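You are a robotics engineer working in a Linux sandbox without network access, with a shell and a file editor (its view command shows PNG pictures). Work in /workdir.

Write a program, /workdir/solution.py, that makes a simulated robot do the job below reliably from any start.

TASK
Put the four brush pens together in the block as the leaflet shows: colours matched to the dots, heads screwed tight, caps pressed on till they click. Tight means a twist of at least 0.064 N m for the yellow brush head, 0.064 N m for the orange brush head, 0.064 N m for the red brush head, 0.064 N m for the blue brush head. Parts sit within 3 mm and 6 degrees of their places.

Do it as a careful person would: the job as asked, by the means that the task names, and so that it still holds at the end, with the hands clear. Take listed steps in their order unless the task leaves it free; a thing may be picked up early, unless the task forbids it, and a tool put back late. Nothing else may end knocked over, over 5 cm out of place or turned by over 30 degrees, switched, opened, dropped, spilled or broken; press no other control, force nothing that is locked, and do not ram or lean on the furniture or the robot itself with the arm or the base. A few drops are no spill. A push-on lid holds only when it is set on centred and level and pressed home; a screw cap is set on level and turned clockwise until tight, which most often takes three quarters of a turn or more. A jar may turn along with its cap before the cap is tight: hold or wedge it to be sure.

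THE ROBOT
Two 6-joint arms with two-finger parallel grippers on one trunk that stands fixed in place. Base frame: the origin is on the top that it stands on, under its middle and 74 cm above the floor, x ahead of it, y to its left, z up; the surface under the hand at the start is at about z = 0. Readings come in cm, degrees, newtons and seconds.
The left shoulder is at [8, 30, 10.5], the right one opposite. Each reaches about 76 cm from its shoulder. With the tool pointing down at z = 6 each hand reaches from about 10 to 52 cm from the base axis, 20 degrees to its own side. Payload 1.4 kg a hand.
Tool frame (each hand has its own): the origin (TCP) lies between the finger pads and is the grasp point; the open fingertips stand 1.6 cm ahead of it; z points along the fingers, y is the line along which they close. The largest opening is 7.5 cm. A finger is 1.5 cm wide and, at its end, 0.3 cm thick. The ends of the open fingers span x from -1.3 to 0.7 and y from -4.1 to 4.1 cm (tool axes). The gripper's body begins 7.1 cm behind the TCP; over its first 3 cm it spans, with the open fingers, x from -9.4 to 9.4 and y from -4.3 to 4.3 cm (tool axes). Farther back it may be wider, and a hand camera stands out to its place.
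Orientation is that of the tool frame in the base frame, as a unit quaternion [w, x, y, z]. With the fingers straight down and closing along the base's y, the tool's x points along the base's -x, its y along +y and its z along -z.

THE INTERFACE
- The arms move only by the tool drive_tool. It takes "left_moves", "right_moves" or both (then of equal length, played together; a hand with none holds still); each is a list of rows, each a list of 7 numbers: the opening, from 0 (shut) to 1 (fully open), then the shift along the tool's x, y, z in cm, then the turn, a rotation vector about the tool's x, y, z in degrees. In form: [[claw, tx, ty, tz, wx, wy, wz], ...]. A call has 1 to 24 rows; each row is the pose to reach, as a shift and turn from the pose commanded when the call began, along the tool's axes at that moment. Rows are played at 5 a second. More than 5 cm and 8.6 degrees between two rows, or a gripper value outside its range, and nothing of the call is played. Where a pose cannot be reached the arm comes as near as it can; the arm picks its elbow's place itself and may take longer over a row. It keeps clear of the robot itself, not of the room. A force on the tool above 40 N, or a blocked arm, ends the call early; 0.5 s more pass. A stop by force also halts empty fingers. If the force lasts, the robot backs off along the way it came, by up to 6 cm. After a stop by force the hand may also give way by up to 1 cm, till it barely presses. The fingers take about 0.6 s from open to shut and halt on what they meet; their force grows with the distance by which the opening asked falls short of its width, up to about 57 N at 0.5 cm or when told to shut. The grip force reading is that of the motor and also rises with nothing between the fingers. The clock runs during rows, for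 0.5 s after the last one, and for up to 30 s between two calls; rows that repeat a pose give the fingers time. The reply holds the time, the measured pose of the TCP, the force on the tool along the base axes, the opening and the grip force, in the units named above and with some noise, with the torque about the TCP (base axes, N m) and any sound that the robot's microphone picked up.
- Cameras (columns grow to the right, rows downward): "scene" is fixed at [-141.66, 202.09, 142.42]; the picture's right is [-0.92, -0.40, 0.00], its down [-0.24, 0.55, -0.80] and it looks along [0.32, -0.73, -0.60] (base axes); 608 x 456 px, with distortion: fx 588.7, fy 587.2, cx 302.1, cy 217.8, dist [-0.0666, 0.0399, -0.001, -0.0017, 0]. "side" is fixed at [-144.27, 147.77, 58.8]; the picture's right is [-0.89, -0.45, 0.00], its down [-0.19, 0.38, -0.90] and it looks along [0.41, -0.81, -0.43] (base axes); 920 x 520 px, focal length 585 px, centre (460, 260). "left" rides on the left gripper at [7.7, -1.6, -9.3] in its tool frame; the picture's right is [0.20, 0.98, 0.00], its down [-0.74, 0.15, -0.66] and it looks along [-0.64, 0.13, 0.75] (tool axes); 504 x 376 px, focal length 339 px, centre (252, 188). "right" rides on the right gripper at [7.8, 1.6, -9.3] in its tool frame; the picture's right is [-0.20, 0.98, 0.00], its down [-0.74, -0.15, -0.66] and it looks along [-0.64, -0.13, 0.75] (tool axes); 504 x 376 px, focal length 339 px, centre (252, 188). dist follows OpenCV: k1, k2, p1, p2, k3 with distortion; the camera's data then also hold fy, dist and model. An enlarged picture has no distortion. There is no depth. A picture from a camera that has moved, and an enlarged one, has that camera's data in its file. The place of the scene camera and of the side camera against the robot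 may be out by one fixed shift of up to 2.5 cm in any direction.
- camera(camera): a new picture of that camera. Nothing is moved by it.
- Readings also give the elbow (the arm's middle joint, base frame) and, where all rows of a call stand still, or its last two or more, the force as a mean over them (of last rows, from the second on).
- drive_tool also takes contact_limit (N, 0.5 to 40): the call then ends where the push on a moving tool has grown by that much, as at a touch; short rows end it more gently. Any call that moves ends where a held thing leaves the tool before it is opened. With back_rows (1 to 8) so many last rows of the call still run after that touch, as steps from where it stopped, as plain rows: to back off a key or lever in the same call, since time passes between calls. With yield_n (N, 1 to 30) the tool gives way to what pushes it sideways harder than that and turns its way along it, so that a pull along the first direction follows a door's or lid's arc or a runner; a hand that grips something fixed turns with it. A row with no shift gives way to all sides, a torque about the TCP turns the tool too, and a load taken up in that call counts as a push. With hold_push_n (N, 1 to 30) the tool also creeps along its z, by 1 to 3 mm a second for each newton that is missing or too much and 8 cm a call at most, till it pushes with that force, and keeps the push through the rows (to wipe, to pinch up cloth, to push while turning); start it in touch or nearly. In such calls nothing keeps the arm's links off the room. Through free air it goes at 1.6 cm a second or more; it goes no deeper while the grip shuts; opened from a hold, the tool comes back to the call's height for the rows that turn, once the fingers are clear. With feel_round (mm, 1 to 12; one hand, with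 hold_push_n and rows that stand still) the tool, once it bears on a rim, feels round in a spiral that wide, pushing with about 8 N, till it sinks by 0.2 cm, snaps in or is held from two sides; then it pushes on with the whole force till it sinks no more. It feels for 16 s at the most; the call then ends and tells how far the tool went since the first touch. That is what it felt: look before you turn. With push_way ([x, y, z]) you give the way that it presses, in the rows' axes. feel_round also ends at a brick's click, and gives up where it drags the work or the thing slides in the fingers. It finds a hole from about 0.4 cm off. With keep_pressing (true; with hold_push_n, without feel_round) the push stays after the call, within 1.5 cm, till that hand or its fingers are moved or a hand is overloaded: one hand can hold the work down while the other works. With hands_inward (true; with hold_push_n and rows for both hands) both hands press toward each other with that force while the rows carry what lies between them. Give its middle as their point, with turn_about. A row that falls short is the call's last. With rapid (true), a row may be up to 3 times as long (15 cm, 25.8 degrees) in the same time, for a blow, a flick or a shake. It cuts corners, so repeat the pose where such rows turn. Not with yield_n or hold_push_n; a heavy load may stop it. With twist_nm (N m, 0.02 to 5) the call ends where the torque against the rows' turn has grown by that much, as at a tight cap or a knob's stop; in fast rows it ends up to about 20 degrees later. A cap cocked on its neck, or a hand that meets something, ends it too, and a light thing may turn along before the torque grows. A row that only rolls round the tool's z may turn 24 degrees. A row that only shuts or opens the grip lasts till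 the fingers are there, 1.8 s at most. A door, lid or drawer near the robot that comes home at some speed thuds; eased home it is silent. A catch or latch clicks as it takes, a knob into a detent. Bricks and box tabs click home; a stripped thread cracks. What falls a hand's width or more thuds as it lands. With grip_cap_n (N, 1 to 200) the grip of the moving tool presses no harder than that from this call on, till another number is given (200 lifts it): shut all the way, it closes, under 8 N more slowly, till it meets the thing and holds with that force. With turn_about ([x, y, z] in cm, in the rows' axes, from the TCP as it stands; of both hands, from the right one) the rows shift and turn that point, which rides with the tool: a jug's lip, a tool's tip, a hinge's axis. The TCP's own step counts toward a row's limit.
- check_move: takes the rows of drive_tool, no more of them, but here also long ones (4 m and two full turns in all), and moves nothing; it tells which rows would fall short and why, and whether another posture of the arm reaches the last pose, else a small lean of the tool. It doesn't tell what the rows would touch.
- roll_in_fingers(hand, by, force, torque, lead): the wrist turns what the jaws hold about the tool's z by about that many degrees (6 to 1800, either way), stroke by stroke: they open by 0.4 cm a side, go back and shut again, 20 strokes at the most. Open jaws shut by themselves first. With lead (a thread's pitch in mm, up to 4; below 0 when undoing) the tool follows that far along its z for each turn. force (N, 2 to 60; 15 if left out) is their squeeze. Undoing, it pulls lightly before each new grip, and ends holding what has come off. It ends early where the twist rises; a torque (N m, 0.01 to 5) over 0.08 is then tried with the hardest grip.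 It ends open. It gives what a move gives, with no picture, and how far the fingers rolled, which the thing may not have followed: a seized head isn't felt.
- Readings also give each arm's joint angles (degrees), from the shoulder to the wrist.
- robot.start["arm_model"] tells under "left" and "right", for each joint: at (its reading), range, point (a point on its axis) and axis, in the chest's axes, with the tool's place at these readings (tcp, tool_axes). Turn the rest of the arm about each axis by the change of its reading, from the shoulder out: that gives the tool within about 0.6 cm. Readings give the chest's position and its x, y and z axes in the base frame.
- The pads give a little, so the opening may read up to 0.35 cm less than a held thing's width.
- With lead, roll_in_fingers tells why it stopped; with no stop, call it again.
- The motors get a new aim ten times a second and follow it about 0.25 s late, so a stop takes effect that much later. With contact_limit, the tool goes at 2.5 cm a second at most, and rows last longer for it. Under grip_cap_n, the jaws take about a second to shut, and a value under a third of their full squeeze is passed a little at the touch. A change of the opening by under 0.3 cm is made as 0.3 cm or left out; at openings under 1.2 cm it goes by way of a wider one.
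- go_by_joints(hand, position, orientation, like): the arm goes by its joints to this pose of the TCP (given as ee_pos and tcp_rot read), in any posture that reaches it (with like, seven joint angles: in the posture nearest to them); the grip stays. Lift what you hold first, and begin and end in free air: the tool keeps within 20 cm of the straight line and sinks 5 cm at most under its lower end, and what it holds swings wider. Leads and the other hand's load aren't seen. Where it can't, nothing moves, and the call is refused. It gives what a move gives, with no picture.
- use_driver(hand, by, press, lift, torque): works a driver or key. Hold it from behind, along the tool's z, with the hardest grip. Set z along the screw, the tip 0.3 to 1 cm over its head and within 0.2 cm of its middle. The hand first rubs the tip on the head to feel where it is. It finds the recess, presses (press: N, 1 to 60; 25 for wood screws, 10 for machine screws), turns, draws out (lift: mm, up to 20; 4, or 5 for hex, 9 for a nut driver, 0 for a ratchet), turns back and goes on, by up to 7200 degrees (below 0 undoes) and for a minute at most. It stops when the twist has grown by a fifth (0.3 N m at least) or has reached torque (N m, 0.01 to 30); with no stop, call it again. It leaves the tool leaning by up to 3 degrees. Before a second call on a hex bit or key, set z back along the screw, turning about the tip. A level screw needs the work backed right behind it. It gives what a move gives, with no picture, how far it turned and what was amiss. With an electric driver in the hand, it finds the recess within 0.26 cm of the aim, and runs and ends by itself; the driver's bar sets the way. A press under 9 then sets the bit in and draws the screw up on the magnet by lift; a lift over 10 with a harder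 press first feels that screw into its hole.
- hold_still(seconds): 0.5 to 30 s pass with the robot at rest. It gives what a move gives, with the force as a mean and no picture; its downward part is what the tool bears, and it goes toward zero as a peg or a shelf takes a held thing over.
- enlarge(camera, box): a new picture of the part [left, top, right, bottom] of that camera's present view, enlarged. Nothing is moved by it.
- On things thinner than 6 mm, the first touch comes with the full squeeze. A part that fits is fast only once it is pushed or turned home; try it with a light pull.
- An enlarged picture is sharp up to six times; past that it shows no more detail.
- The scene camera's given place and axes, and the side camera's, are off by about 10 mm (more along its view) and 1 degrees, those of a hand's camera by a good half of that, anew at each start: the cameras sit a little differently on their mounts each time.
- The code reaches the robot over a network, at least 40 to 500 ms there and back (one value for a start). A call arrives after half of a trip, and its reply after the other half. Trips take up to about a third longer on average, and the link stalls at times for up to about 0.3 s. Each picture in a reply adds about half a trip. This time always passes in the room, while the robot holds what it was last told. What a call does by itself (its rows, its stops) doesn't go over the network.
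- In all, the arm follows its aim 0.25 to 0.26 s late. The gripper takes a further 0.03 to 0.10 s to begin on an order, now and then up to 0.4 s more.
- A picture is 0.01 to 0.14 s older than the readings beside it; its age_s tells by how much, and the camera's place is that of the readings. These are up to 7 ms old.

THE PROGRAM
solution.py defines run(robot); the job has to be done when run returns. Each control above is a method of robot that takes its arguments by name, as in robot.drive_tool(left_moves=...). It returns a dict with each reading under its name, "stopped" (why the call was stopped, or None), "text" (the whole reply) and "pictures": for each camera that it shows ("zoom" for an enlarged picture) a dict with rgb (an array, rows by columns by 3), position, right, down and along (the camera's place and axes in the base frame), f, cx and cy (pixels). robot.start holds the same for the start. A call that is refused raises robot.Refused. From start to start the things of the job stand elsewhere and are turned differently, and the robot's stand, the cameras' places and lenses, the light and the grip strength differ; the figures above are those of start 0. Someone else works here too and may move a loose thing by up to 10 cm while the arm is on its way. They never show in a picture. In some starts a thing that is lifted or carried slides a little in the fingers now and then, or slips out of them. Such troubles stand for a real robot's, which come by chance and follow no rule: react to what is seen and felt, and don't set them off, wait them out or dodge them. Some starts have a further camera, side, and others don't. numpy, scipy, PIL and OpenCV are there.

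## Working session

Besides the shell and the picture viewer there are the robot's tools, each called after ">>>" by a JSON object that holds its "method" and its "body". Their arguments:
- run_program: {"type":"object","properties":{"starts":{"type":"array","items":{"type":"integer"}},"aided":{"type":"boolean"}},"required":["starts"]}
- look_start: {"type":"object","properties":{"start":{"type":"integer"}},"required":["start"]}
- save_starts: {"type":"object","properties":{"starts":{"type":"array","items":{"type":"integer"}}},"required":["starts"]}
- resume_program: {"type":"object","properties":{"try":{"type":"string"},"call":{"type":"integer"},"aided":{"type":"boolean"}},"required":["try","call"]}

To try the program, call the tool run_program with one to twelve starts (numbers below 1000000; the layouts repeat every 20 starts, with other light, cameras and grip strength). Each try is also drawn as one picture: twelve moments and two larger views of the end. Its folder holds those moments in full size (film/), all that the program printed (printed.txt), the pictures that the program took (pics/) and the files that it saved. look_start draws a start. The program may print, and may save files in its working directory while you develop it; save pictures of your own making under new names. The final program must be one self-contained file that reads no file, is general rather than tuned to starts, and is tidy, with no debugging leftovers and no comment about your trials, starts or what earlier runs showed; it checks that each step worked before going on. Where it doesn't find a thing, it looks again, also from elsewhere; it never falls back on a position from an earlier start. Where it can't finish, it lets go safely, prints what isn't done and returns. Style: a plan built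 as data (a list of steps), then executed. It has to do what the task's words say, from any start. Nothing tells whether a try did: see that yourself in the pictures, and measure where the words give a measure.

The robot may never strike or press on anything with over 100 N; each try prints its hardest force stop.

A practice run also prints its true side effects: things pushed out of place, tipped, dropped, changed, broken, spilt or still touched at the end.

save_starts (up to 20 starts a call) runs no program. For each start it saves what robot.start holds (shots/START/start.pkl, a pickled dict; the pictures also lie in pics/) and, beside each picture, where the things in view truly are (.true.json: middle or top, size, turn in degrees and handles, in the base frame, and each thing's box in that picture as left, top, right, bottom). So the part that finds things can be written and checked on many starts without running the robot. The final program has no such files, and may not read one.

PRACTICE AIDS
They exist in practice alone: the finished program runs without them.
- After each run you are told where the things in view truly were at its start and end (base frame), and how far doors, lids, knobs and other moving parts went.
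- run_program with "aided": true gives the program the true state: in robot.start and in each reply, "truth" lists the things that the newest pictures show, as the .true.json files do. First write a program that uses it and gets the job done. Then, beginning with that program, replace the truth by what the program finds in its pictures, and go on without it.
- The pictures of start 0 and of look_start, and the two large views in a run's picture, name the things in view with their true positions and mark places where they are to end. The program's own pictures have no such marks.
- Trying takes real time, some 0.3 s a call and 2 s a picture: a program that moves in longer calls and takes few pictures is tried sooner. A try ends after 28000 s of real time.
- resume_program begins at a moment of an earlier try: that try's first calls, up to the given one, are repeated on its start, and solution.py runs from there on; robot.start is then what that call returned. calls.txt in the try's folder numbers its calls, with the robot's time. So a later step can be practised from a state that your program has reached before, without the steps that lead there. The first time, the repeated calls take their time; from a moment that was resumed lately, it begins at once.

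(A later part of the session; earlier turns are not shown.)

>>> {"method": "run_program", "body": {"starts": [100,102,103,105,106,107,109,112,115,119]}}

```text
start 100: the program ran to its end; ended at 2158 s after 1383 calls; force stops 0; side effects: none; picture: runs/019_start100/film.png
truly, at the start (base frame, cm): yellow pen barrel middle [36.9, 28.2, 5.6], turned -85.0 degrees; yellow ink cartridge middle [41.7, -27.2, 5.9], turned -85.0 degrees; orange pen barrel middle [37.8, 17.8, 5.6], turned -85.0 degrees; orange ink cartridge middle [42.6, -37.6, 5.9], turned -85.0 degrees; red pen barrel middle [36.4, 33.4, 5.6], turned -85.0 degrees; red ink cartridge middle [41.2, -22.0, 5.9], turned -85.0 degrees; blue pen barrel middle [37.3, 23.0, 5.6], turned -85.0 degrees; blue ink cartridge middle [42.1, -32.4, 5.9], turned -85.0 degrees; yellow brush head middle [31.6, 19.6, 1.9], turned -14.0 degrees; yellow brush cap middle [28.3, -34.1, 1.9], turned 177.0 degrees; orange brush head middle [31.0, 24.0, 1.9], turned 86.0 degrees; orange brush cap middle [25.1, -28.7, 1.9], turned 86.0 degrees; red brush head middle [20.4, -7.2, 1.9], turned 129.0 degrees; red brush cap middle [37.7, 7.7, 1.9], turned -34.0 degrees; blue brush head middle [27.6, 29.2, 1.9], turned -126.0 degrees; blue brush cap middle [21.3, -36.9, 1.9], turned 65.0 degrees
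truly, at the end (base frame, cm): yellow pen barrel middle [31.5, 5.6, 6.4], turned -175.0 degrees; yellow ink cartridge middle [31.5, 5.6, 7.3], turned -10.0 degrees; orange pen barrel middle [31.9, 0.0, 6.4], turned -175.0 degrees; orange ink cartridge middle [31.9, 0.0, 7.3], turned -53.0 degrees; red pen barrel middle [32.4, -5.5, 6.4], turned -175.0 degrees; red ink cartridge middle [32.4, -5.5, 7.3], turned -84.0 degrees; blue pen barrel middle [32.9, -11.1, 6.4], turned -175.0 degrees; blue ink cartridge middle [32.9, -11.1, 7.3], turned -66.0 degrees; yellow brush head middle [31.5, 5.6, 13.0], turned 52.0 degrees; yellow brush cap middle [31.5, 5.6, 14.8], turned 94.0 degrees; orange brush head middle [31.9, 0.0, 13.0], turned -103.0 degrees; orange brush cap middle [31.9, 0.0, 14.8], turned 125.0 degrees; red brush head middle [32.4, -5.5, 13.0], turned 94.0 degrees; red brush cap middle [32.4, -5.5, 14.8], turned 124.0 degrees; blue brush head middle [32.9, -11.1, 13.0], turned 94.0 degrees; blue brush cap middle [32.9, -11.1, 14.8], turned 125.0 degrees
Barrels: yellow home, orange home, red home, blue home
Cartridges: yellow home, orange home, red home, blue home
Heads: yellow tight at 0.21 N m, orange tight at 0.22 N m, red tight at 0.19 N m, blue tight at 0.20 N m
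Caps: yellow clicked, orange clicked, red clicked, blue clicked
All four pens are put together.

start 102: the program ran to its end; ended at 2337 s after 1319 calls; force stops 0; side effects: none; picture: runs/019_start102/film.png
truly, at the start (base frame, cm): yellow pen barrel middle [44.6, 30.0, 5.6], turned -95.0 degrees; yellow ink cartridge middle [40.2, -25.4, 5.9], turned -95.0 degrees; orange pen barrel middle [43.8, 19.6, 5.6], turned -95.0 degrees; orange ink cartridge middle [39.4, -35.8, 5.9], turned -95.0 degrees; red pen barrel middle [45.0, 35.2, 5.6], turned -95.0 degrees; red ink cartridge middle [40.6, -20.2, 5.9], turned -95.0 degrees; blue pen barrel middle [44.2, 24.8, 5.6], turned -95.0 degrees; blue ink cartridge middle [39.8, -30.6, 5.9], turned -95.0 degrees; yellow brush head middle [38.2, 31.2, 1.9], turned 130.0 degrees; yellow brush cap middle [27.8, -29.6, 2.8], turned -95.0 degrees; orange brush head middle [26.0, 41.9, 1.9], turned 97.0 degrees; orange brush cap middle [24.4, -26.4, 1.9], turned -17.0 degrees; red brush head middle [25.6, -9.4, 1.9], turned 33.0 degrees; blue brush head middle [39.7, 38.1, 1.9], turned -38.0 degrees; blue brush cap middle [24.4, -36.6, 1.9], turned 124.0 degrees; pen block middle [34.2, 0.3, 2.9], turned -95.0 degrees
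truly, at the end (base frame, cm): yellow pen barrel middle [35.6, 8.7, 6.4], turned -95.0 degrees; orange pen barrel middle [35.1, 3.1, 6.4], turned -95.0 degrees; red pen barrel middle [34.7, -2.5, 6.4], turned -95.0 degrees; blue pen barrel middle [34.2, -8.1, 6.4], turned 175.0 degrees; yellow brush head middle [35.6, 8.7, 13.0], turned 41.0 degrees; yellow brush cap middle [35.6, 8.7, 14.8], turned -22.0 degrees; orange brush head middle [35.1, 3.1, 13.0], turned 88.0 degrees; orange brush cap middle [35.1, 3.1, 14.8], turned 117.0 degrees; red brush head middle [34.7, -2.5, 13.0], turned 71.0 degrees; red brush cap middle [34.7, -2.5, 14.8], turned 115.0 degrees; blue brush head middle [34.2, -8.1, 13.0], turned 98.0 degrees; blue brush cap middle [34.2, -8.1, 14.8], turned 113.0 degrees; grooved upright middle [40.7, 56.6, -12.6], turned -95.0 degrees; pen block middle [34.3, 0.4, 2.9], turned -95.0 degrees; framing board middle [38.6, 30.1, -19.0], turned -95.0 degrees; brown mailer front wall middle [26.6, -23.1, -20.3], turned to 0.0 degrees (shut 90.0, open 0.0)
truly, parts that move: brown mailer front wall turns from 90 (shut) to 0 (open) degrees: 0 at the start, 0 to 0 on the way, 0 at the end
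Setback: the fingers met something on their way to the orange cap
Setback: the right arm was stopped on its way: stopped in row 18 (right hand): the arm was blocked (arm near the robot's body); the commanded pose is now the measured one
Barrels: yellow home, orange home, red home, blue home
Cartridges: yellow home, orange home, red home, blue home
Heads: yellow tight at 0.18 N m, orange tight at 0.17 N m, red tight at 0.15 N m, blue tight at 0.18 N m
Caps: yellow clicked, orange clicked, red clicked, blue clicked
All four pens are put together.

start 103: the program ran to its end; ended at 1994 s after 1281 calls; force stops 0; side effects: none; picture: runs/019_start103/film.png
truly, at the start (base frame, cm): yellow pen barrel middle [40.9, 20.8, 5.6], turned -91.0 degrees; yellow ink cartridge middle [39.7, -34.7, 5.9], turned -91.0 degrees; orange pen barrel middle [40.7, 10.4, 5.6], turned -91.0 degrees; orange ink cartridge middle [39.5, -45.1, 5.9], turned -91.0 degrees; red pen barrel middle [41.0, 26.0, 5.6], turned -91.0 degrees; red ink cartridge middle [39.8, -29.5, 5.9], turned -91.0 degrees; blue pen barrel middle [40.8, 15.6, 5.6], turned -91.0 degrees; blue ink cartridge middle [39.6, -39.9, 5.9], turned -91.0 degrees; yellow brush head middle [23.6, -14.3, 1.9], turned 31.0 degrees; yellow brush cap middle [22.5, -42.2, 1.9], turned -101.0 degrees; orange brush head middle [34.0, 35.8, 1.0], turned 66.0 degrees; orange brush cap middle [18.7, -46.1, 1.9], turned 126.0 degrees; red brush head middle [39.4, -21.6, 1.9], turned -84.0 degrees; red brush cap middle [23.5, -3.6, 1.9], turned -158.0 degrees; blue brush head middle [34.9, 16.6, 1.9], turned 27.0 degrees; blue brush cap middle [21.1, -37.9, 1.9], turned 102.0 degrees
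truly, at the end (base frame, cm): yellow pen barrel middle [33.0, -1.0, 6.4], turned -91.0 degrees; yellow ink cartridge middle [33.1, -1.0, 7.3], turned -77.0 degrees; orange pen barrel middle [32.9, -6.6, 6.4], turned 179.0 degrees; orange ink cartridge middle [32.9, -6.6, 7.3], turned -46.0 degrees; red pen barrel middle [32.8, -12.2, 6.4], turned 179.0 degrees; red ink cartridge middle [32.8, -12.2, 7.3], turned -77.0 degrees; blue pen barrel middle [32.7, -17.8, 6.4], turned 179.0 degrees; blue ink cartridge middle [32.7, -17.8, 7.3], turned -62.0 degrees; yellow brush head middle [33.0, -1.0, 13.0], turned 82.0 degrees; yellow brush cap middle [33.0, -1.0, 14.8], turned 77.0 degrees; orange brush head middle [32.9, -6.6, 13.0], turned 9.0 degrees; orange brush cap middle [32.9, -6.6, 14.8], turned 135.0 degrees; red brush head middle [32.8, -12.2, 13.0], turned 58.0 degrees; red brush cap middle [32.8, -12.2, 14.8], turned 119.0 degrees; blue brush head middle [32.7, -17.8, 13.0], turned 178.0 degrees; blue brush cap middle [32.7, -17.8, 14.8], turned 118.0 degrees
Barrels: yellow home, orange home, red home, blue home
Cartridges: yellow home, orange home, red home, blue home
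Heads: yellow tight at 0.22 N m, orange tight at 0.21 N m, red tight at 0.19 N m, blue tight at 0.18 N m
Caps: yellow clicked, orange clicked, red clicked, blue clicked
All four pens are put together.

start 105: the program ran to its end; ended at 2592 s after 1611 calls; force stops 0; side effects: none; picture: runs/019_start105/film.png
truly, at the start (base frame, cm): yellow pen barrel middle [45.6, 42.0, 5.6], turned -95.0 degrees; yellow ink cartridge middle [40.5, -13.4, 5.9], turned -95.0 degrees; orange pen barrel middle [44.7, 31.6, 5.6], turned -95.0 degrees; orange ink cartridge middle [39.5, -23.7, 5.9], turned -95.0 degrees; red pen barrel middle [46.1, 47.2, 5.6], turned -95.0 degrees; red ink cartridge middle [41.0, -8.2, 5.9], turned -95.0 degrees; blue pen barrel middle [45.2, 36.8, 5.6], turned -95.0 degrees; blue ink cartridge middle [40.0, -18.6, 5.9], turned -95.0 degrees; yellow brush head middle [42.0, 45.1, 1.9], turned 158.0 degrees; yellow brush cap middle [25.5, -23.1, 1.9], turned 164.0 degrees; orange brush head middle [45.2, 53.9, 1.2], turned 159.0 degrees; orange brush cap middle [23.0, -14.0, 1.9], turned -44.0 degrees; red brush head middle [22.3, 11.4, 1.9], turned 169.0 degrees; red brush cap middle [26.8, -3.2, 1.9], turned -78.0 degrees; blue brush head middle [49.2, 36.3, 1.9], turned 165.0 degrees; blue brush cap middle [19.6, -23.4, 1.9], turned -81.0 degrees
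truly, at the end (base frame, cm): yellow pen barrel middle [36.3, 20.8, 6.4], turned -95.0 degrees; yellow ink cartridge middle [36.3, 20.8, 7.3], turned -65.0 degrees; orange pen barrel middle [35.7, 15.2, 6.4], turned -96.0 degrees; orange ink cartridge middle [35.7, 15.2, 7.3], turned -37.0 degrees; red pen barrel middle [35.2, 9.6, 6.4], turned -95.0 degrees; red ink cartridge middle [35.2, 9.6, 7.3], turned -64.0 degrees; blue pen barrel middle [34.7, 4.0, 6.4], turned -96.0 degrees; blue ink cartridge middle [34.7, 4.0, 7.3], turned -52.0 degrees; yellow brush head middle [36.3, 20.8, 13.0], turned 13.0 degrees; yellow brush cap middle [36.3, 20.8, 14.8], turned 10.0 degrees; orange brush head middle [35.7, 15.2, 13.0], turned -106.0 degrees; orange brush cap middle [35.7, 15.2, 14.8], turned 86.0 degrees; red brush head middle [35.2, 9.6, 13.0], turned 85.0 degrees; red brush cap middle [35.2, 9.6, 14.8], turned 5.0 degrees; blue brush head middle [34.7, 4.0, 13.0], turned 156.0 degrees; blue brush cap middle [34.7, 4.0, 14.8], turned 78.0 degrees
Setback: the red cap is not on its pen
Barrels: yellow home, orange home, red home, blue home
Cartridges: yellow home, orange home, red home, blue home
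Heads: yellow tight at 0.16 N m, orange tight at 0.16 N m, red tight at 0.16 N m, blue tight at 0.16 N m
Caps: yellow clicked, orange clicked, red clicked, blue clicked
All four pens are put together.

start 106: the program ran to its end; ended at 2171 s after 1328 calls; force stops 0; side effects: none; picture: runs/019_start106/film.png
truly, at the start (base frame, cm): yellow pen barrel middle [38.5, 39.7, 5.6], turned -88.0 degrees; yellow ink cartridge middle [40.5, -15.9, 5.9], turned -88.0 degrees; orange pen barrel middle [38.9, 29.3, 5.6], turned -88.0 degrees; orange ink cartridge middle [40.9, -26.3, 5.9], turned -88.0 degrees; red pen barrel middle [38.4, 44.9, 5.6], turned -88.0 degrees; red ink cartridge middle [40.4, -10.7, 5.9], turned -88.0 degrees; blue pen barrel middle [38.7, 34.5, 5.6], turned -88.0 degrees; blue ink cartridge middle [40.7, -21.1, 5.9], turned -88.0 degrees; yellow brush head middle [21.3, 14.9, 1.9], turned 140.0 degrees; yellow brush cap middle [27.4, -19.3, 1.9], turned 152.0 degrees; orange brush head middle [38.7, 23.5, 1.9], turned -87.0 degrees; orange brush cap middle [20.4, -17.4, 1.9], turned 10.0 degrees; red brush head middle [29.1, 41.0, 1.9], turned -21.0 degrees; red brush cap middle [26.5, -37.0, 1.0], turned 73.0 degrees; blue brush head middle [19.3, 46.1, 1.9], turned -129.0 degrees; blue brush cap middle [22.2, -27.5, 1.9], turned -132.0 degrees
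truly, at the end (base frame, cm): yellow pen barrel middle [31.9, 17.5, 6.4], turned -88.0 degrees; yellow ink cartridge middle [31.9, 17.5, 7.3], turned -42.0 degrees; orange pen barrel middle [32.1, 11.9, 6.4], turned -88.0 degrees; orange ink cartridge middle [32.1, 11.9, 7.3], turned -12.0 degrees; red pen barrel middle [32.3, 6.3, 6.4], turned -88.0 degrees; red ink cartridge middle [32.3, 6.3, 7.3], turned -42.0 degrees; blue pen barrel middle [32.5, 0.7, 6.4], turned -178.0 degrees; blue ink cartridge middle [32.5, 0.7, 7.3], turned -86.0 degrees; yellow brush head middle [31.9, 17.5, 13.0], turned 122.0 degrees; yellow brush cap middle [31.9, 17.5, 14.8], turned 120.0 degrees; orange brush head middle [32.1, 11.9, 13.0], turned 107.0 degrees; orange brush cap middle [32.1, 11.9, 14.8], turned 119.0 degrees; red brush head middle [32.3, 6.3, 13.0], turned 107.0 degrees; red brush cap middle [32.3, 6.3, 14.8], turned -175.0 degrees; blue brush head middle [32.5, 0.7, 13.0], turned 91.0 degrees; blue brush cap middle [32.5, 0.7, 14.8], turned -162.0 degrees
Setback: the fingers met something on their way to the blue cap
Barrels: yellow home, orange home, red home, blue home
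Cartridges: yellow home, orange home, red home, blue home
Heads: yellow tight at 0.14 N m, orange tight at 0.15 N m, red tight at 0.19 N m, blue tight at 0.17 N m
Caps: yellow clicked, orange clicked, red clicked, blue clicked
All four pens are put together.

start 107: the program ran to its end; ended at 2580 s after 1410 calls; force stops 0; side effects: none; picture: runs/019_start107/film.png
truly, at the start (base frame, cm): yellow pen barrel middle [44.5, 42.0, 5.6], turned -94.0 degrees; yellow ink cartridge middle [40.2, -13.4, 5.9], turned -94.0 degrees; orange pen barrel middle [43.7, 31.6, 5.6], turned -94.0 degrees; orange ink cartridge middle [39.4, -23.8, 5.9], turned -94.0 degrees; red pen barrel middle [44.9, 47.2, 5.6], turned -94.0 degrees; red ink cartridge middle [40.6, -8.2, 5.9], turned -94.0 degrees; blue pen barrel middle [44.1, 36.8, 5.6], turned -94.0 degrees; blue ink cartridge middle [39.8, -18.6, 5.9], turned -94.0 degrees; yellow brush head middle [34.3, 52.7, 1.9], turned 56.0 degrees; yellow brush cap middle [26.2, -21.4, 1.9], turned -67.0 degrees; orange brush head middle [44.6, 60.0, 1.0], turned 77.0 degrees; orange brush cap middle [23.7, -14.9, 1.9], turned -49.0 degrees; red brush head middle [50.9, 35.1, 1.9], turned 55.0 degrees; red brush cap middle [43.9, -11.7, 1.9], turned 154.0 degrees; blue brush head middle [31.7, 27.2, 1.9], turned 49.0 degrees; blue brush cap middle [20.8, -22.6, 1.9], turned 11.0 degrees
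truly, at the end (base frame, cm): yellow pen barrel middle [35.5, 20.7, 6.4], turned -95.0 degrees; yellow ink cartridge middle [35.5, 20.7, 7.3], turned -64.0 degrees; orange pen barrel middle [35.0, 15.1, 6.4], turned -95.0 degrees; orange ink cartridge middle [35.0, 15.1, 7.3], turned -34.0 degrees; red pen barrel middle [34.6, 9.5, 6.4], turned -95.0 degrees; red ink cartridge middle [34.6, 9.5, 7.3], turned -63.0 degrees; blue pen barrel middle [34.1, 3.9, 6.4], turned -95.0 degrees; blue ink cartridge middle [34.1, 3.9, 7.3], turned -32.0 degrees; yellow brush head middle [35.5, 20.7, 13.0], turned 85.0 degrees; yellow brush cap middle [35.5, 20.7, 14.8], turned 141.0 degrees; orange brush head middle [35.0, 15.1, 13.0], turned 85.0 degrees; orange brush cap middle [35.0, 15.1, 14.8], turned 83.0 degrees; red brush head middle [34.6, 9.5, 13.0], turned 85.0 degrees; red brush cap middle [34.6, 9.5, 14.8], turned -172.0 degrees; blue brush head middle [34.1, 3.9, 13.0], turned 85.0 degrees; blue brush cap middle [34.1, 3.9, 14.8], turned 146.0 degrees
Barrels: yellow home, orange home, red home, blue home
Cartridges: yellow home, orange home, red home, blue home
Heads: yellow tight at 0.16 N m, orange tight at 0.16 N m, red tight at 0.14 N m, blue tight at 0.15 N m
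Caps: yellow clicked, orange clicked, red clicked, blue clicked
All four pens are put together.

start 109: the program ran to its end; ended at 2197 s after 1372 calls; force stops 0; side effects: none; picture: runs/019_start109/film.png
truly, at the start (base frame, cm): yellow pen barrel middle [45.4, 28.4, 5.6], turned -93.0 degrees; yellow ink cartridge middle [42.4, -27.2, 5.9], turned -93.0 degrees; orange pen barrel middle [44.8, 18.0, 5.6], turned -93.0 degrees; orange ink cartridge middle [41.8, -37.5, 5.9], turned -93.0 degrees; red pen barrel middle [45.6, 33.5, 5.6], turned -93.0 degrees; red ink cartridge middle [42.6, -22.0, 5.9], turned -93.0 degrees; blue pen barrel middle [45.1, 23.2, 5.6], turned -93.0 degrees; blue ink cartridge middle [42.1, -32.4, 5.9], turned -93.0 degrees; yellow brush head middle [49.6, 32.4, 1.9], turned 5.0 degrees; orange brush head middle [24.0, 30.6, 1.9], turned -178.0 degrees; orange brush cap middle [27.1, -27.7, 1.9], turned -115.0 degrees; red brush head middle [39.5, 39.1, 1.9], turned 78.0 degrees; red brush cap middle [24.4, -22.1, 1.9], turned -178.0 degrees; blue brush head middle [37.6, 13.8, 1.9], turned 89.0 degrees; fox picture middle [35.5, 45.0, -13.2], turned -93.0 degrees; pen block middle [35.7, -1.6, 2.9], turned -93.0 degrees
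truly, at the end (base frame, cm): yellow pen barrel middle [36.8, 6.8, 6.4], turned -93.0 degrees; yellow ink cartridge middle [36.8, 6.8, 7.3], turned -77.0 degrees; orange pen barrel middle [36.5, 1.2, 6.4], turned -93.0 degrees; orange ink cartridge middle [36.5, 1.2, 7.3], turned -63.0 degrees; red pen barrel middle [36.2, -4.4, 6.4], turned 177.0 degrees; red ink cartridge middle [36.2, -4.4, 7.3], turned -92.0 degrees; blue pen barrel middle [35.9, -10.0, 6.4], turned 176.0 degrees; blue ink cartridge middle [35.9, -10.0, 7.3], turned -59.0 degrees; yellow brush cap middle [36.8, 6.8, 14.8], turned 72.0 degrees; orange brush head middle [36.5, 1.2, 13.0], turned 86.0 degrees; orange brush cap middle [36.5, 1.2, 14.8], turned 74.0 degrees; red brush head middle [36.2, -4.4, 13.0], turned 86.0 degrees; red brush cap middle [36.2, -4.4, 14.8], turned 132.0 degrees; blue brush head middle [35.9, -10.0, 13.0], turned 86.0 degrees; blue brush cap middle [35.9, -10.0, 14.8], turned 117.0 degrees; fox picture middle [35.5, 45.0, -13.2], turned -93.0 degrees
Setback: the yellow head has turned in the fingers
Barrels: yellow home, orange home, red home, blue home
Cartridges: yellow home, orange home, red home, blue home
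Heads: yellow tight at 0.16 N m, orange tight at 0.12 N m, red tight at 0.14 N m, blue tight at 0.14 N m
Caps: yellow clicked, orange clicked, red clicked, blue clicked
All four pens are put together.

start 112: the program ran to its end; ended at 2181 s after 1393 calls; force stops 0; side effects: none; picture: runs/019_start112/film.png
truly, at the start (base frame, cm): yellow pen barrel middle [40.9, 26.2, 5.6], turned -89.0 degrees; yellow ink cartridge middle [41.5, -29.4, 5.9], turned -89.0 degrees; orange pen barrel middle [41.0, 15.8, 5.6], turned -89.0 degrees; orange ink cartridge middle [41.7, -39.8, 5.9], turned -89.0 degrees; red pen barrel middle [40.8, 31.4, 5.6], turned -89.0 degrees; red ink cartridge middle [41.5, -24.2, 5.9], turned -89.0 degrees; blue pen barrel middle [40.9, 21.0, 5.6], turned -89.0 degrees; blue ink cartridge middle [41.6, -34.6, 5.9], turned -89.0 degrees; yellow brush head middle [26.0, 5.1, 1.9], turned 11.0 degrees; yellow brush cap middle [30.4, -36.7, 1.9], turned -104.0 degrees; orange brush head middle [36.8, 18.7, 1.9], turned 153.0 degrees; red brush head middle [40.1, 6.4, 1.9], turned -159.0 degrees; red brush cap middle [26.5, -14.9, 1.9], turned 136.0 degrees; blue brush head middle [33.6, 35.8, 1.9], turned -92.0 degrees; pen block middle [33.2, -4.3, 2.9], turned -89.0 degrees; pen board middle [33.2, -4.3, 2.2], turned -89.0 degrees
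truly, at the end (base frame, cm): yellow pen barrel middle [33.8, 4.1, 6.4], turned -90.0 degrees; orange pen barrel middle [33.8, -1.5, 6.4], turned -179.0 degrees; red pen barrel middle [33.9, -7.1, 6.4], turned -180.0 degrees; red ink cartridge middle [33.9, -7.1, 7.3], turned -88.0 degrees; blue pen barrel middle [33.9, -12.7, 6.4], turned 180.0 degrees; blue ink cartridge middle [33.9, -12.7, 7.3], turned -56.0 degrees; yellow brush head middle [33.8, 4.1, 13.0], turned 76.0 degrees; yellow brush cap middle [33.8, 4.1, 14.8], turned 77.0 degrees; orange brush head middle [33.8, -1.5, 13.0], turned 91.0 degrees; orange brush cap middle [33.8, -1.5, 14.8], turned 124.0 degrees; red brush head middle [33.9, -7.1, 13.0], turned 105.0 degrees; red brush cap middle [33.9, -7.1, 14.8], turned 122.0 degrees; blue brush head middle [33.9, -12.7, 13.0], turned 18.0 degrees; blue brush cap middle [33.9, -12.7, 14.8], turned 121.0 degrees; grooved upright middle [34.6, 52.3, -12.6], turned -89.0 degrees; pen block middle [33.3, -4.3, 2.9], turned -89.0 degrees
truly, parts that move: brown mailer left front ear turns from 90 (shut) to 0 (open) degrees: -0 at the start, -0 to -0 on the way, -0 at the end; brown mailer right front ear turns from 90 (shut) to 0 (open) degrees: -0 at the start, -0 to -0 on the way, -0 at the end; brown mailer front wall turns from 90 (shut) to 0 (open) degrees: 0 at the start, 0 to 0 on the way, 0 at the end
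Barrels: yellow home, orange home, red home, blue home
Cartridges: yellow home, orange home, red home, blue home
Heads: yellow tight at 0.15 N m, orange tight at 0.17 N m, red tight at 0.13 N m, blue tight at 0.14 N m
Caps: yellow clicked, orange clicked, red clicked, blue clicked
All four pens are put together.

start 115: the program ran to its end; ended at 2588 s after 1447 calls; force stops 0; side effects: none; picture: runs/019_start115/film.png
truly, at the start (base frame, cm): yellow pen barrel middle [46.2, 28.9, 5.6], turned -93.0 degrees; yellow ink cartridge middle [43.2, -26.7, 5.9], turned -93.0 degrees; orange pen barrel middle [45.6, 18.5, 5.6], turned -93.0 degrees; orange ink cartridge middle [42.7, -37.0, 5.9], turned -93.0 degrees; red pen barrel middle [46.4, 34.1, 5.6], turned -93.0 degrees; red ink cartridge middle [43.5, -21.5, 5.9], turned -93.0 degrees; blue pen barrel middle [45.9, 23.7, 5.6], turned -93.0 degrees; blue ink cartridge middle [43.0, -31.9, 5.9], turned -93.0 degrees; yellow brush head middle [32.4, 33.0, 1.9], turned 114.0 degrees; yellow brush cap middle [26.7, -32.2, 1.9], turned 33.0 degrees; orange brush head middle [48.6, 39.3, 1.9], turned -122.0 degrees; orange brush cap middle [25.3, -38.1, 1.9], turned -14.0 degrees; red brush head middle [44.5, 44.2, 1.0], turned 63.0 degrees; red brush cap middle [33.1, -45.9, 1.0], turned 116.0 degrees; blue brush head middle [42.5, 33.0, 1.9], turned 154.0 degrees; blue brush cap middle [23.7, -27.8, 1.9], turned 5.0 degrees
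truly, at the end (base frame, cm): yellow pen barrel middle [37.7, 7.3, 6.4], turned 177.0 degrees; yellow ink cartridge middle [37.7, 7.3, 7.3], turned -35.0 degrees; orange pen barrel middle [37.4, 1.7, 6.4], turned -93.0 degrees; red pen barrel middle [37.0, -3.9, 6.4], turned -93.0 degrees; red ink cartridge middle [37.0, -3.9, 7.3], turned -93.0 degrees; blue pen barrel middle [36.7, -9.5, 6.4], turned 177.0 degrees; yellow brush head middle [37.7, 7.3, 13.0], turned 42.0 degrees; yellow brush cap middle [37.7, 7.3, 14.8], turned -110.0 degrees; orange brush head middle [37.4, 1.7, 13.0], turned 88.0 degrees; orange brush cap middle [37.4, 1.7, 14.8], turned 116.0 degrees; red brush head middle [37.0, -3.9, 13.0], turned -43.0 degrees; red brush cap middle [37.0, -3.9, 14.8], turned -135.0 degrees; blue brush head middle [36.7, -9.5, 13.0], turned 42.0 degrees; blue brush cap middle [36.7, -9.5, 14.8], turned 117.0 degrees; pen block middle [36.6, -1.0, 2.9], turned -93.0 degrees; pen board middle [36.6, -1.1, 2.2], turned -93.0 degrees
Setback: the yellow barrel does not go in
Setback: the left arm was stopped while it turned
Setback: the yellow cap slipped out of the right hand
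Setback: no hand can take the yellow cap where it is
Setback: the orange cap slipped out of the right hand
Barrels: yellow home, orange home, red home, blue home
Cartridges: yellow home, orange home, red home, blue home
Heads: yellow tight at 0.23 N m, orange tight at 0.20 N m, red tight at 0.21 N m, blue tight at 0.22 N m
Caps: yellow clicked, orange clicked, red clicked, blue clicked
All four pens are put together.

start 119: the program ran to its end; ended at 2076 s after 1320 calls; force stops 0; side effects: none; picture: runs/019_start119/film.png
truly, at the start (base frame, cm): yellow pen barrel middle [37.5, 27.7, 5.6], turned -84.0 degrees; yellow ink cartridge middle [43.5, -27.5, 5.9], turned -84.0 degrees; orange pen barrel middle [38.6, 17.4, 5.6], turned -84.0 degrees; orange ink cartridge middle [44.6, -37.9, 5.9], turned -84.0 degrees; red pen barrel middle [36.9, 32.9, 5.6], turned -84.0 degrees; red ink cartridge middle [42.9, -22.4, 5.9], turned -84.0 degrees; blue pen barrel middle [38.0, 22.6, 5.6], turned -84.0 degrees; blue ink cartridge middle [44.1, -32.7, 5.9], turned -84.0 degrees; yellow brush head middle [19.5, 25.0, 1.9], turned 132.0 degrees; yellow brush cap middle [29.9, -39.7, 1.9], turned 101.0 degrees; orange brush head middle [15.8, 32.0, 1.9], turned 171.0 degrees; orange brush cap middle [31.6, -28.8, 2.8], turned -84.0 degrees; red brush head middle [31.6, 15.9, 1.9], turned -109.0 degrees; red brush cap middle [49.1, -28.6, 1.9], turned -152.0 degrees; blue brush head middle [32.6, 33.9, 1.9], turned 161.0 degrees; pen block middle [32.8, -3.4, 2.9], turned -84.0 degrees
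truly, at the end (base frame, cm): yellow pen barrel middle [32.5, 5.0, 6.4], turned -174.0 degrees; yellow ink cartridge middle [32.6, 5.0, 7.3], turned -10.0 degrees; orange pen barrel middle [33.1, -0.5, 6.4], turned -174.0 degrees; red pen barrel middle [33.7, -6.1, 6.4], turned -174.0 degrees; red ink cartridge middle [33.8, -6.1, 7.3], turned -68.0 degrees; blue pen barrel middle [34.3, -11.6, 6.4], turned -174.0 degrees; blue ink cartridge middle [34.3, -11.6, 7.3], turned -52.0 degrees; yellow brush cap middle [32.5, 5.0, 14.8], turned 129.0 degrees; orange brush head middle [33.1, -0.5, 13.0], turned 0.0 degrees; orange brush cap middle [33.1, -0.5, 14.8], turned -32.0 degrees; red brush head middle [33.7, -6.1, 13.0], turned 97.0 degrees; red brush cap middle [33.7, -6.1, 14.8], turned 64.0 degrees; blue brush head middle [34.3, -11.6, 13.0], turned 96.0 degrees; blue brush cap middle [34.3, -11.6, 14.8], turned 126.0 degrees; pen block middle [32.8, -3.4, 2.9], turned -84.0 degrees; framing board middle [31.5, 26.7, -19.0], turned -84.0 degrees
Barrels: yellow home, orange home, red home, blue home
Cartridges: yellow home, orange home, red home, blue home
Heads: yellow tight at 0.16 N m, orange tight at 0.19 N m, red tight at 0.19 N m, blue tight at 0.17 N m
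Caps: yellow clicked, orange clicked, red clicked, blue clicked
All four pens are put together.
```

```bash
cd /workdir && cmp solution.py /tmp/final19.py && echo same && wc -l solution.py && ls runs | tail -12 && ls runs/019_start102 && grep -n -i -B3 -A6 "blocked" runs/019_start102/calls.txt | cut -c1-400 | head -60; cat runs/019_start102/printed.txt | cut -c1-220 | head -80
```

```text
same
2338 solution.py
018_start58
018_start61
019_start100
019_start102
019_start103
019_start105
019_start106
019_start107
019_start109
019_start112
019_start115
019_start119
calls.txt
film
film.png
pics
printed.txt
solution.py
Setback: the fingers met something on their way to the orange cap
Setback: the right arm was stopped on its way: stopped in row 18 (right hand): the arm was blocked (arm near the robot's body); the commanded pose is now the measured one
Barrels: yellow home, orange home, red home, blue home
Cartridges: yellow home, orange home, red home, blue home
Heads: yellow tight at 0.18 N m, orange tight at 0.17 N m, red tight at 0.15 N m, blue tight at 0.18 N m
Caps: yellow clicked, orange clicked, red clicked, blue clicked
All four pens are put together.
```

```bash
cd /workdir && ls runs/019_start115 runs/019_start115/film; cat runs/019_start115/printed.txt | cut -c1-220 | head -80; grep -n -i -E "open\(|truth|debug|pickle|np\.load|imread|imwrite|\.save" solution.py | head
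```

```text
runs/019_start115:
calls.txt
film
film.png
pics
printed.txt
solution.py

runs/019_start115/film:
00_0s.png
01_54s.png
02_142s.png
03_227s.png
04_351s.png
05_664s.png
06_821s.png
07_1126s.png
08_1390s.png
09_1714s.png
10_2340s.png
11_2588s.png
Setback: the yellow barrel does not go in
Setback: the left arm was stopped while it turned
Setback: the yellow cap slipped out of the right hand
Setback: no hand can take the yellow cap where it is
Setback: the orange cap slipped out of the right hand
Barrels: yellow home, orange home, red home, blue home
Cartridges: yellow home, orange home, red home, blue home
Heads: yellow tight at 0.23 N m, orange tight at 0.20 N m, red tight at 0.21 N m, blue tight at 0.22 N m
Caps: yellow clicked, orange clicked, red clicked, blue clicked
All four pens are put together.
```

View /workdir/runs/019_start115/film.png

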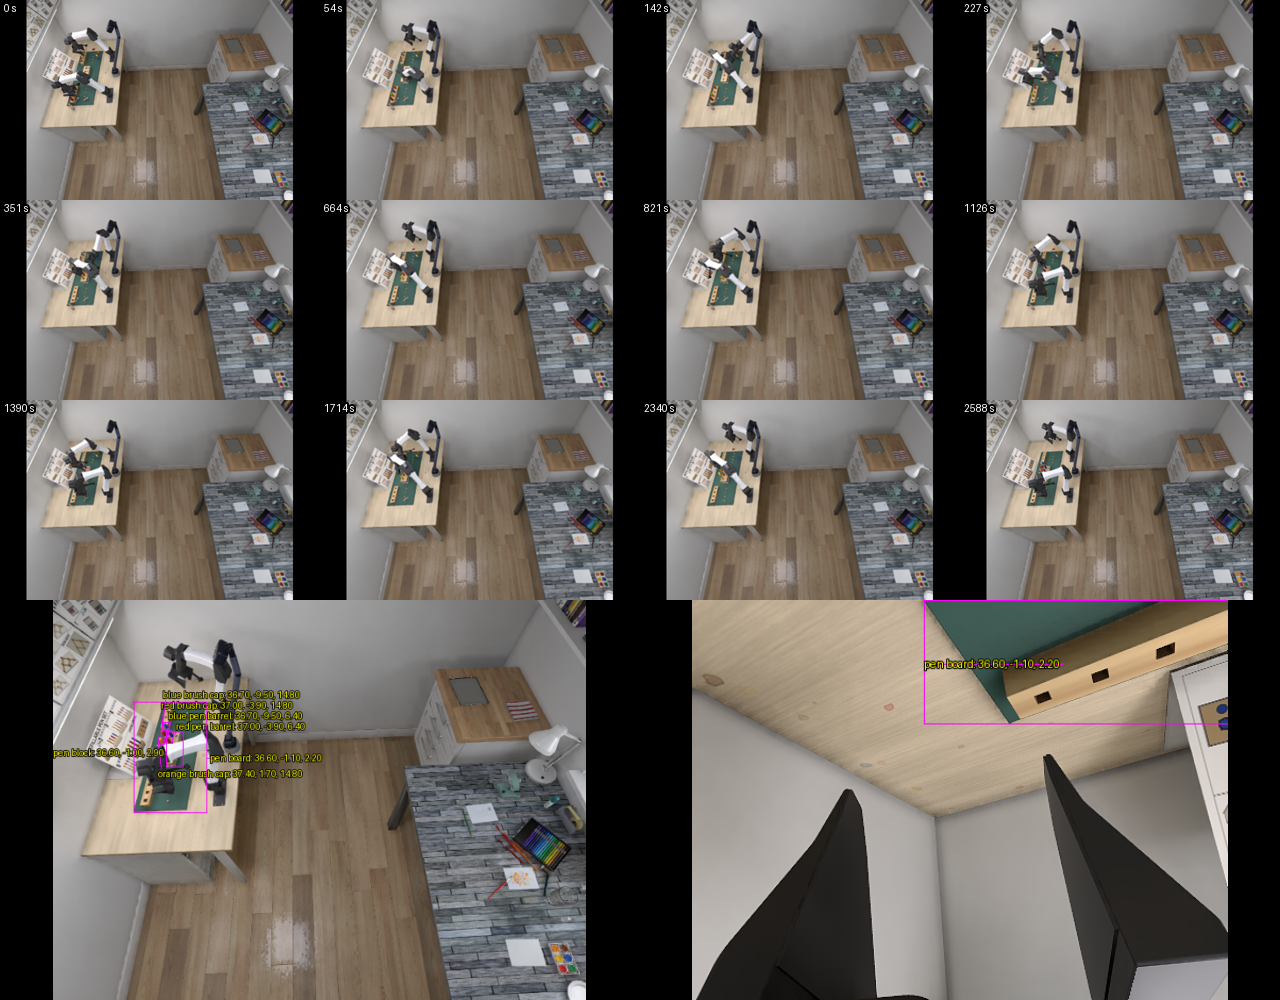

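View /workdir/runs/019_start102/film.png

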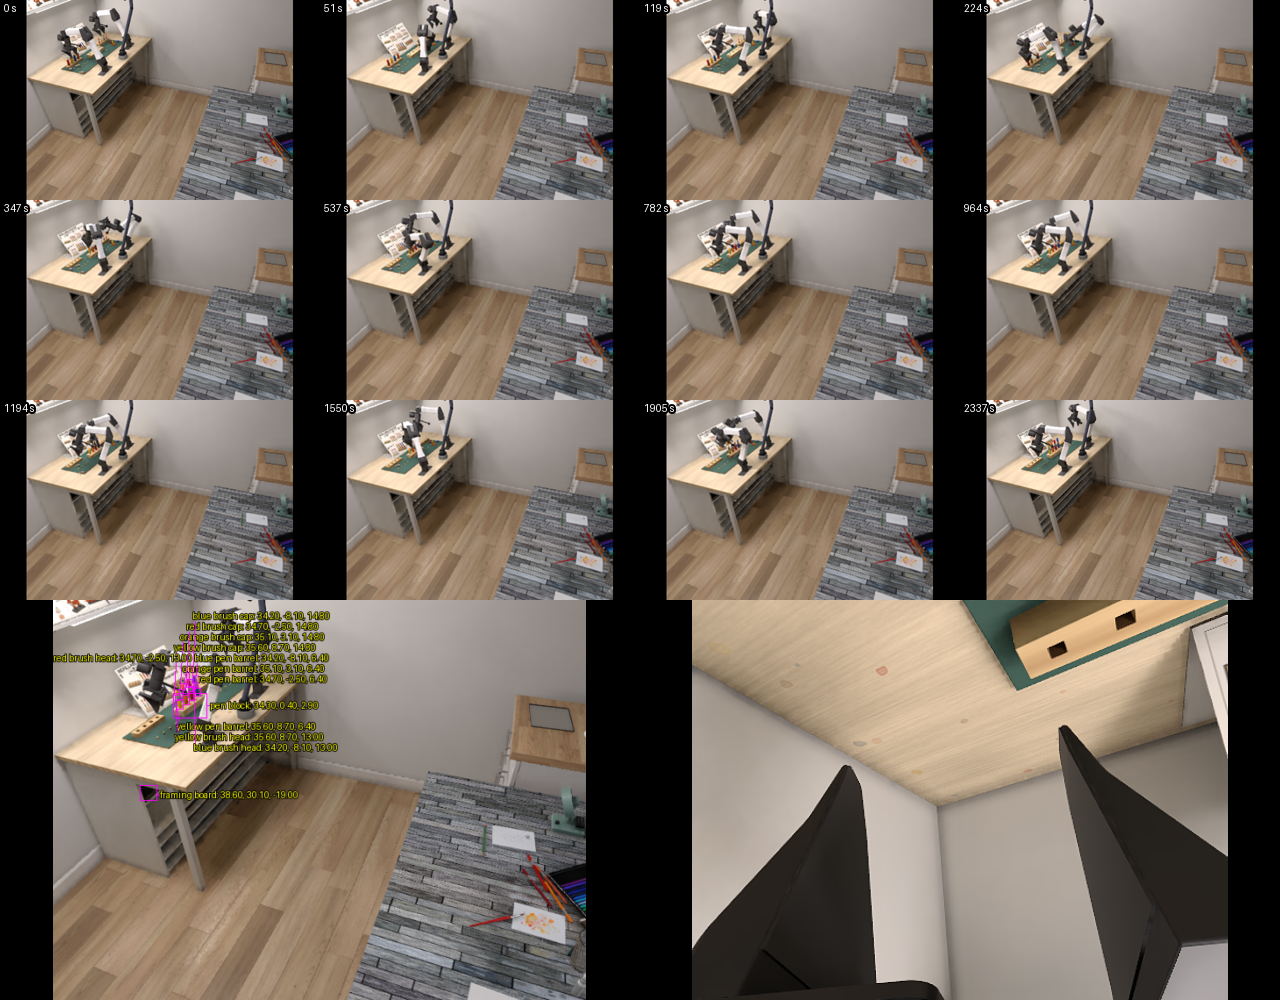

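```bash
cd /workdir && wc -l runs/019_start102/calls.txt && head -5 runs/019_start102/calls.txt | cut -c1-300; grep -n -i -E "stop|body" runs/019_start102/calls.txt | cut -c1-250 | tail -30; grep -n "ROBOT" src/*.py
```

```text
1319 runs/019_start102/calls.txt
1 1.9 s drive_tool
2 5.9 s drive_tool
3 7.8 s drive_tool
4 11.4 s drive_tool
5 14.4 s drive_tool
src/d_things.py:22:ROBOT = [Solid(pose((-3, 0, 35)), (7, 35))] + [Solid(pose(arm_root(hand) - 3.5 * EZ), (6.5, 7)) for hand in HANDS]
src/d_things.py:167:            return ROBOT + UNEXPLORED
src/d_things.py:168:        out = ROBOT + [self.leaflet, box(self.block, np.add(BLOCK_HALF, 0.1), BLOCK_TOP)]
```

```bash
cd /workdir && for s in 100 102 103 105 106 107 109 112 115 119; do echo $s $(ls runs/019_start$s/pics | grep png | wc -l) $(ls runs/019_start$s/pics | grep png | sort -n | tail -5); done; sed -n '/^def run/,$p' solution.py; grep -n "^def \|^class \|    def " solution.py | tail -60
```

```text
100 261 1432_zoom.png 1449_right.png 1451_left.png 1452_zoom.png 1453_zoom.png
102 254 1364_zoom.png 1382_right.png 1384_left.png 1385_zoom.png 1386_zoom.png
103 245 1327_zoom.png 1344_right.png 1346_left.png 1347_zoom.png 1348_zoom.png
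105 328 1659_zoom.png 1677_left.png 1679_right.png 1680_zoom.png 1681_zoom.png
106 248 1374_zoom.png 1392_left.png 1394_right.png 1395_zoom.png 1396_zoom.png
107 274 1461_zoom.png 1477_left.png 1479_right.png 1480_zoom.png 1481_zoom.png
109 260 1417_zoom.png 1436_right.png 1438_left.png 1439_zoom.png 1440_zoom.png
112 283 1441_zoom.png 1458_right.png 1460_left.png 1461_zoom.png 1462_zoom.png
115 296 1497_zoom.png 1514_right.png 1516_left.png 1517_zoom.png 1518_zoom.png
119 251 1367_zoom.png 1383_right.png 1385_left.png 1386_zoom.png 1387_zoom.png
def run(robot):
    cell = Cell(robot)
    parts = list(cell.bench.parts.values())
    if attempt(cell, lambda: get_ready(cell), 2):
        attempt(cell, lambda: cell.search(parts), 1)
        for part in parts:
            attempt(cell, lambda: clear_early(cell, part), 1)
            attempt(cell, lambda: free_hands(cell), 3)
        for _, stage in itertools.groupby(PLAN, key=lambda step: step.kind):
            for step in 2 * list(stage):  # what fails gets a second turn after the rest of its stage
                carry_out(cell, step)
    for arm in cell.arms.values():
        attempt(cell, lambda: cell.retire(arm), 2)
    report(parts)
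1531:def grasps(kind):
1545:def spins(kind, step=15):
1549:def ease(cell, arm, tools, opening, rise, solids):
1571:class Station:
1574:    def __init__(self, cell, part, frame, final=False, more_solids=()):
1598:    def choice(self, h, g):
1604:class Transfer:
1607:    def __init__(self, part, source, target):
1615:def free_spots(bench, part):
1626:def lying_frames(part, spot):
1630:def plan_transfer(cell, part, source, more_solids=()):
1639:    def value(route):
1660:def fit_part(cell, shots, part, shift, turn, frame=None):
1668:def roughness(cell, shot, part, frame):
1680:def closer_if_unsure(cell, shots, part):
1686:def is_reversed(cell, shots, part):
1697:def two_views(cell, part):
1703:    def cost(q, sight):
1717:def inspect(cell, part):
1740:def still_there(cell, shot, part, frame=None):
1746:def check_neighbours(cell, shot, part):
1753:def squared(grip):
1759:def soundness(fit):
1766:def gauge(cell, arm, shots, must=True):
1785:def fit_pen(cell, shots, parts, lean=0.4):
1799:def measure(cell, part, arms=()):
1835:def reach_for(arm, tool, part):
1849:def lower(arm, tool, point, touch, end):
1868:def pick(cell, part, transfer):
1889:def let_go(cell, arm, side_room):
1896:def tool_for(arm, frame, like):
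1902:def easiest(cell, arm, frames, rise):
1912:def lay_down(cell, arm, frame, like, side_room):
1928:def put_aside(cell, arm):
1940:def fingertip_poses(point, most_tilt):
1947:def roll_free(cell, part, source):
1976:def watch(cell, arm, tools, mouth):
1983:    def cost(q, sight):
1999:def measure_held(cell, arm, watchers, lean=0.4):
2009:def tool_at_seat(cell, arm, like):
2015:def line_up(cell, arm, watchers, like, hover):
2036:def pass_rim(cell, arm, watchers, tool):
2056:def set_on(cell, arm, like):
2083:def take(cell, part, more_solids=()):
2102:def mount(cell, part):
2129:def press(cell, part, depth, most):
2153:def press_home(cell, part):
2164:def press_till_click(cell, part):
2173:def plan_stroke(cell, part):
2193:def feel_twist(arm, stroke):
2207:def screw_tight(cell, part):
2251:def recover(cell):
2260:def attempt(cell, action, tries, part=None):
2276:def get_ready(cell):
2287:def clear_early(cell, part):
2298:def free_hands(cell):
2304:def carry_out(cell, step):
2308:    def fit():
2317:def report(parts):
2325:def run(robot):
```

```bash
cd /workdir && python3 - <<'E'
import glob,os
from PIL import Image, ImageDraw
S=[100,102,103,105,106,107,109,112,115,119]
W,H=378,282
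out=Image.new('RGB',(W*5,H*4))
for i,s in enumerate(S):
    fs=sorted([f for f in glob.glob(f'runs/019_start{s}/pics/*.png') if 'zoom' not in f],key=lambda f:int(os.path.basename(f).split('_')[0]))[-2:]
    for j,f in enumerate(fs):
        im=Image.open(f).convert('RGB').resize((W,H))
        ImageDraw.Draw(im).text((4,4),f'{s} {os.path.basename(f)}',fill=(255,0,255))
        out.paste(im,((i%5)*W,((i//5)*2+j)*H))
out.save('/tmp/end19.png')
E
```

```text
(no output)
```

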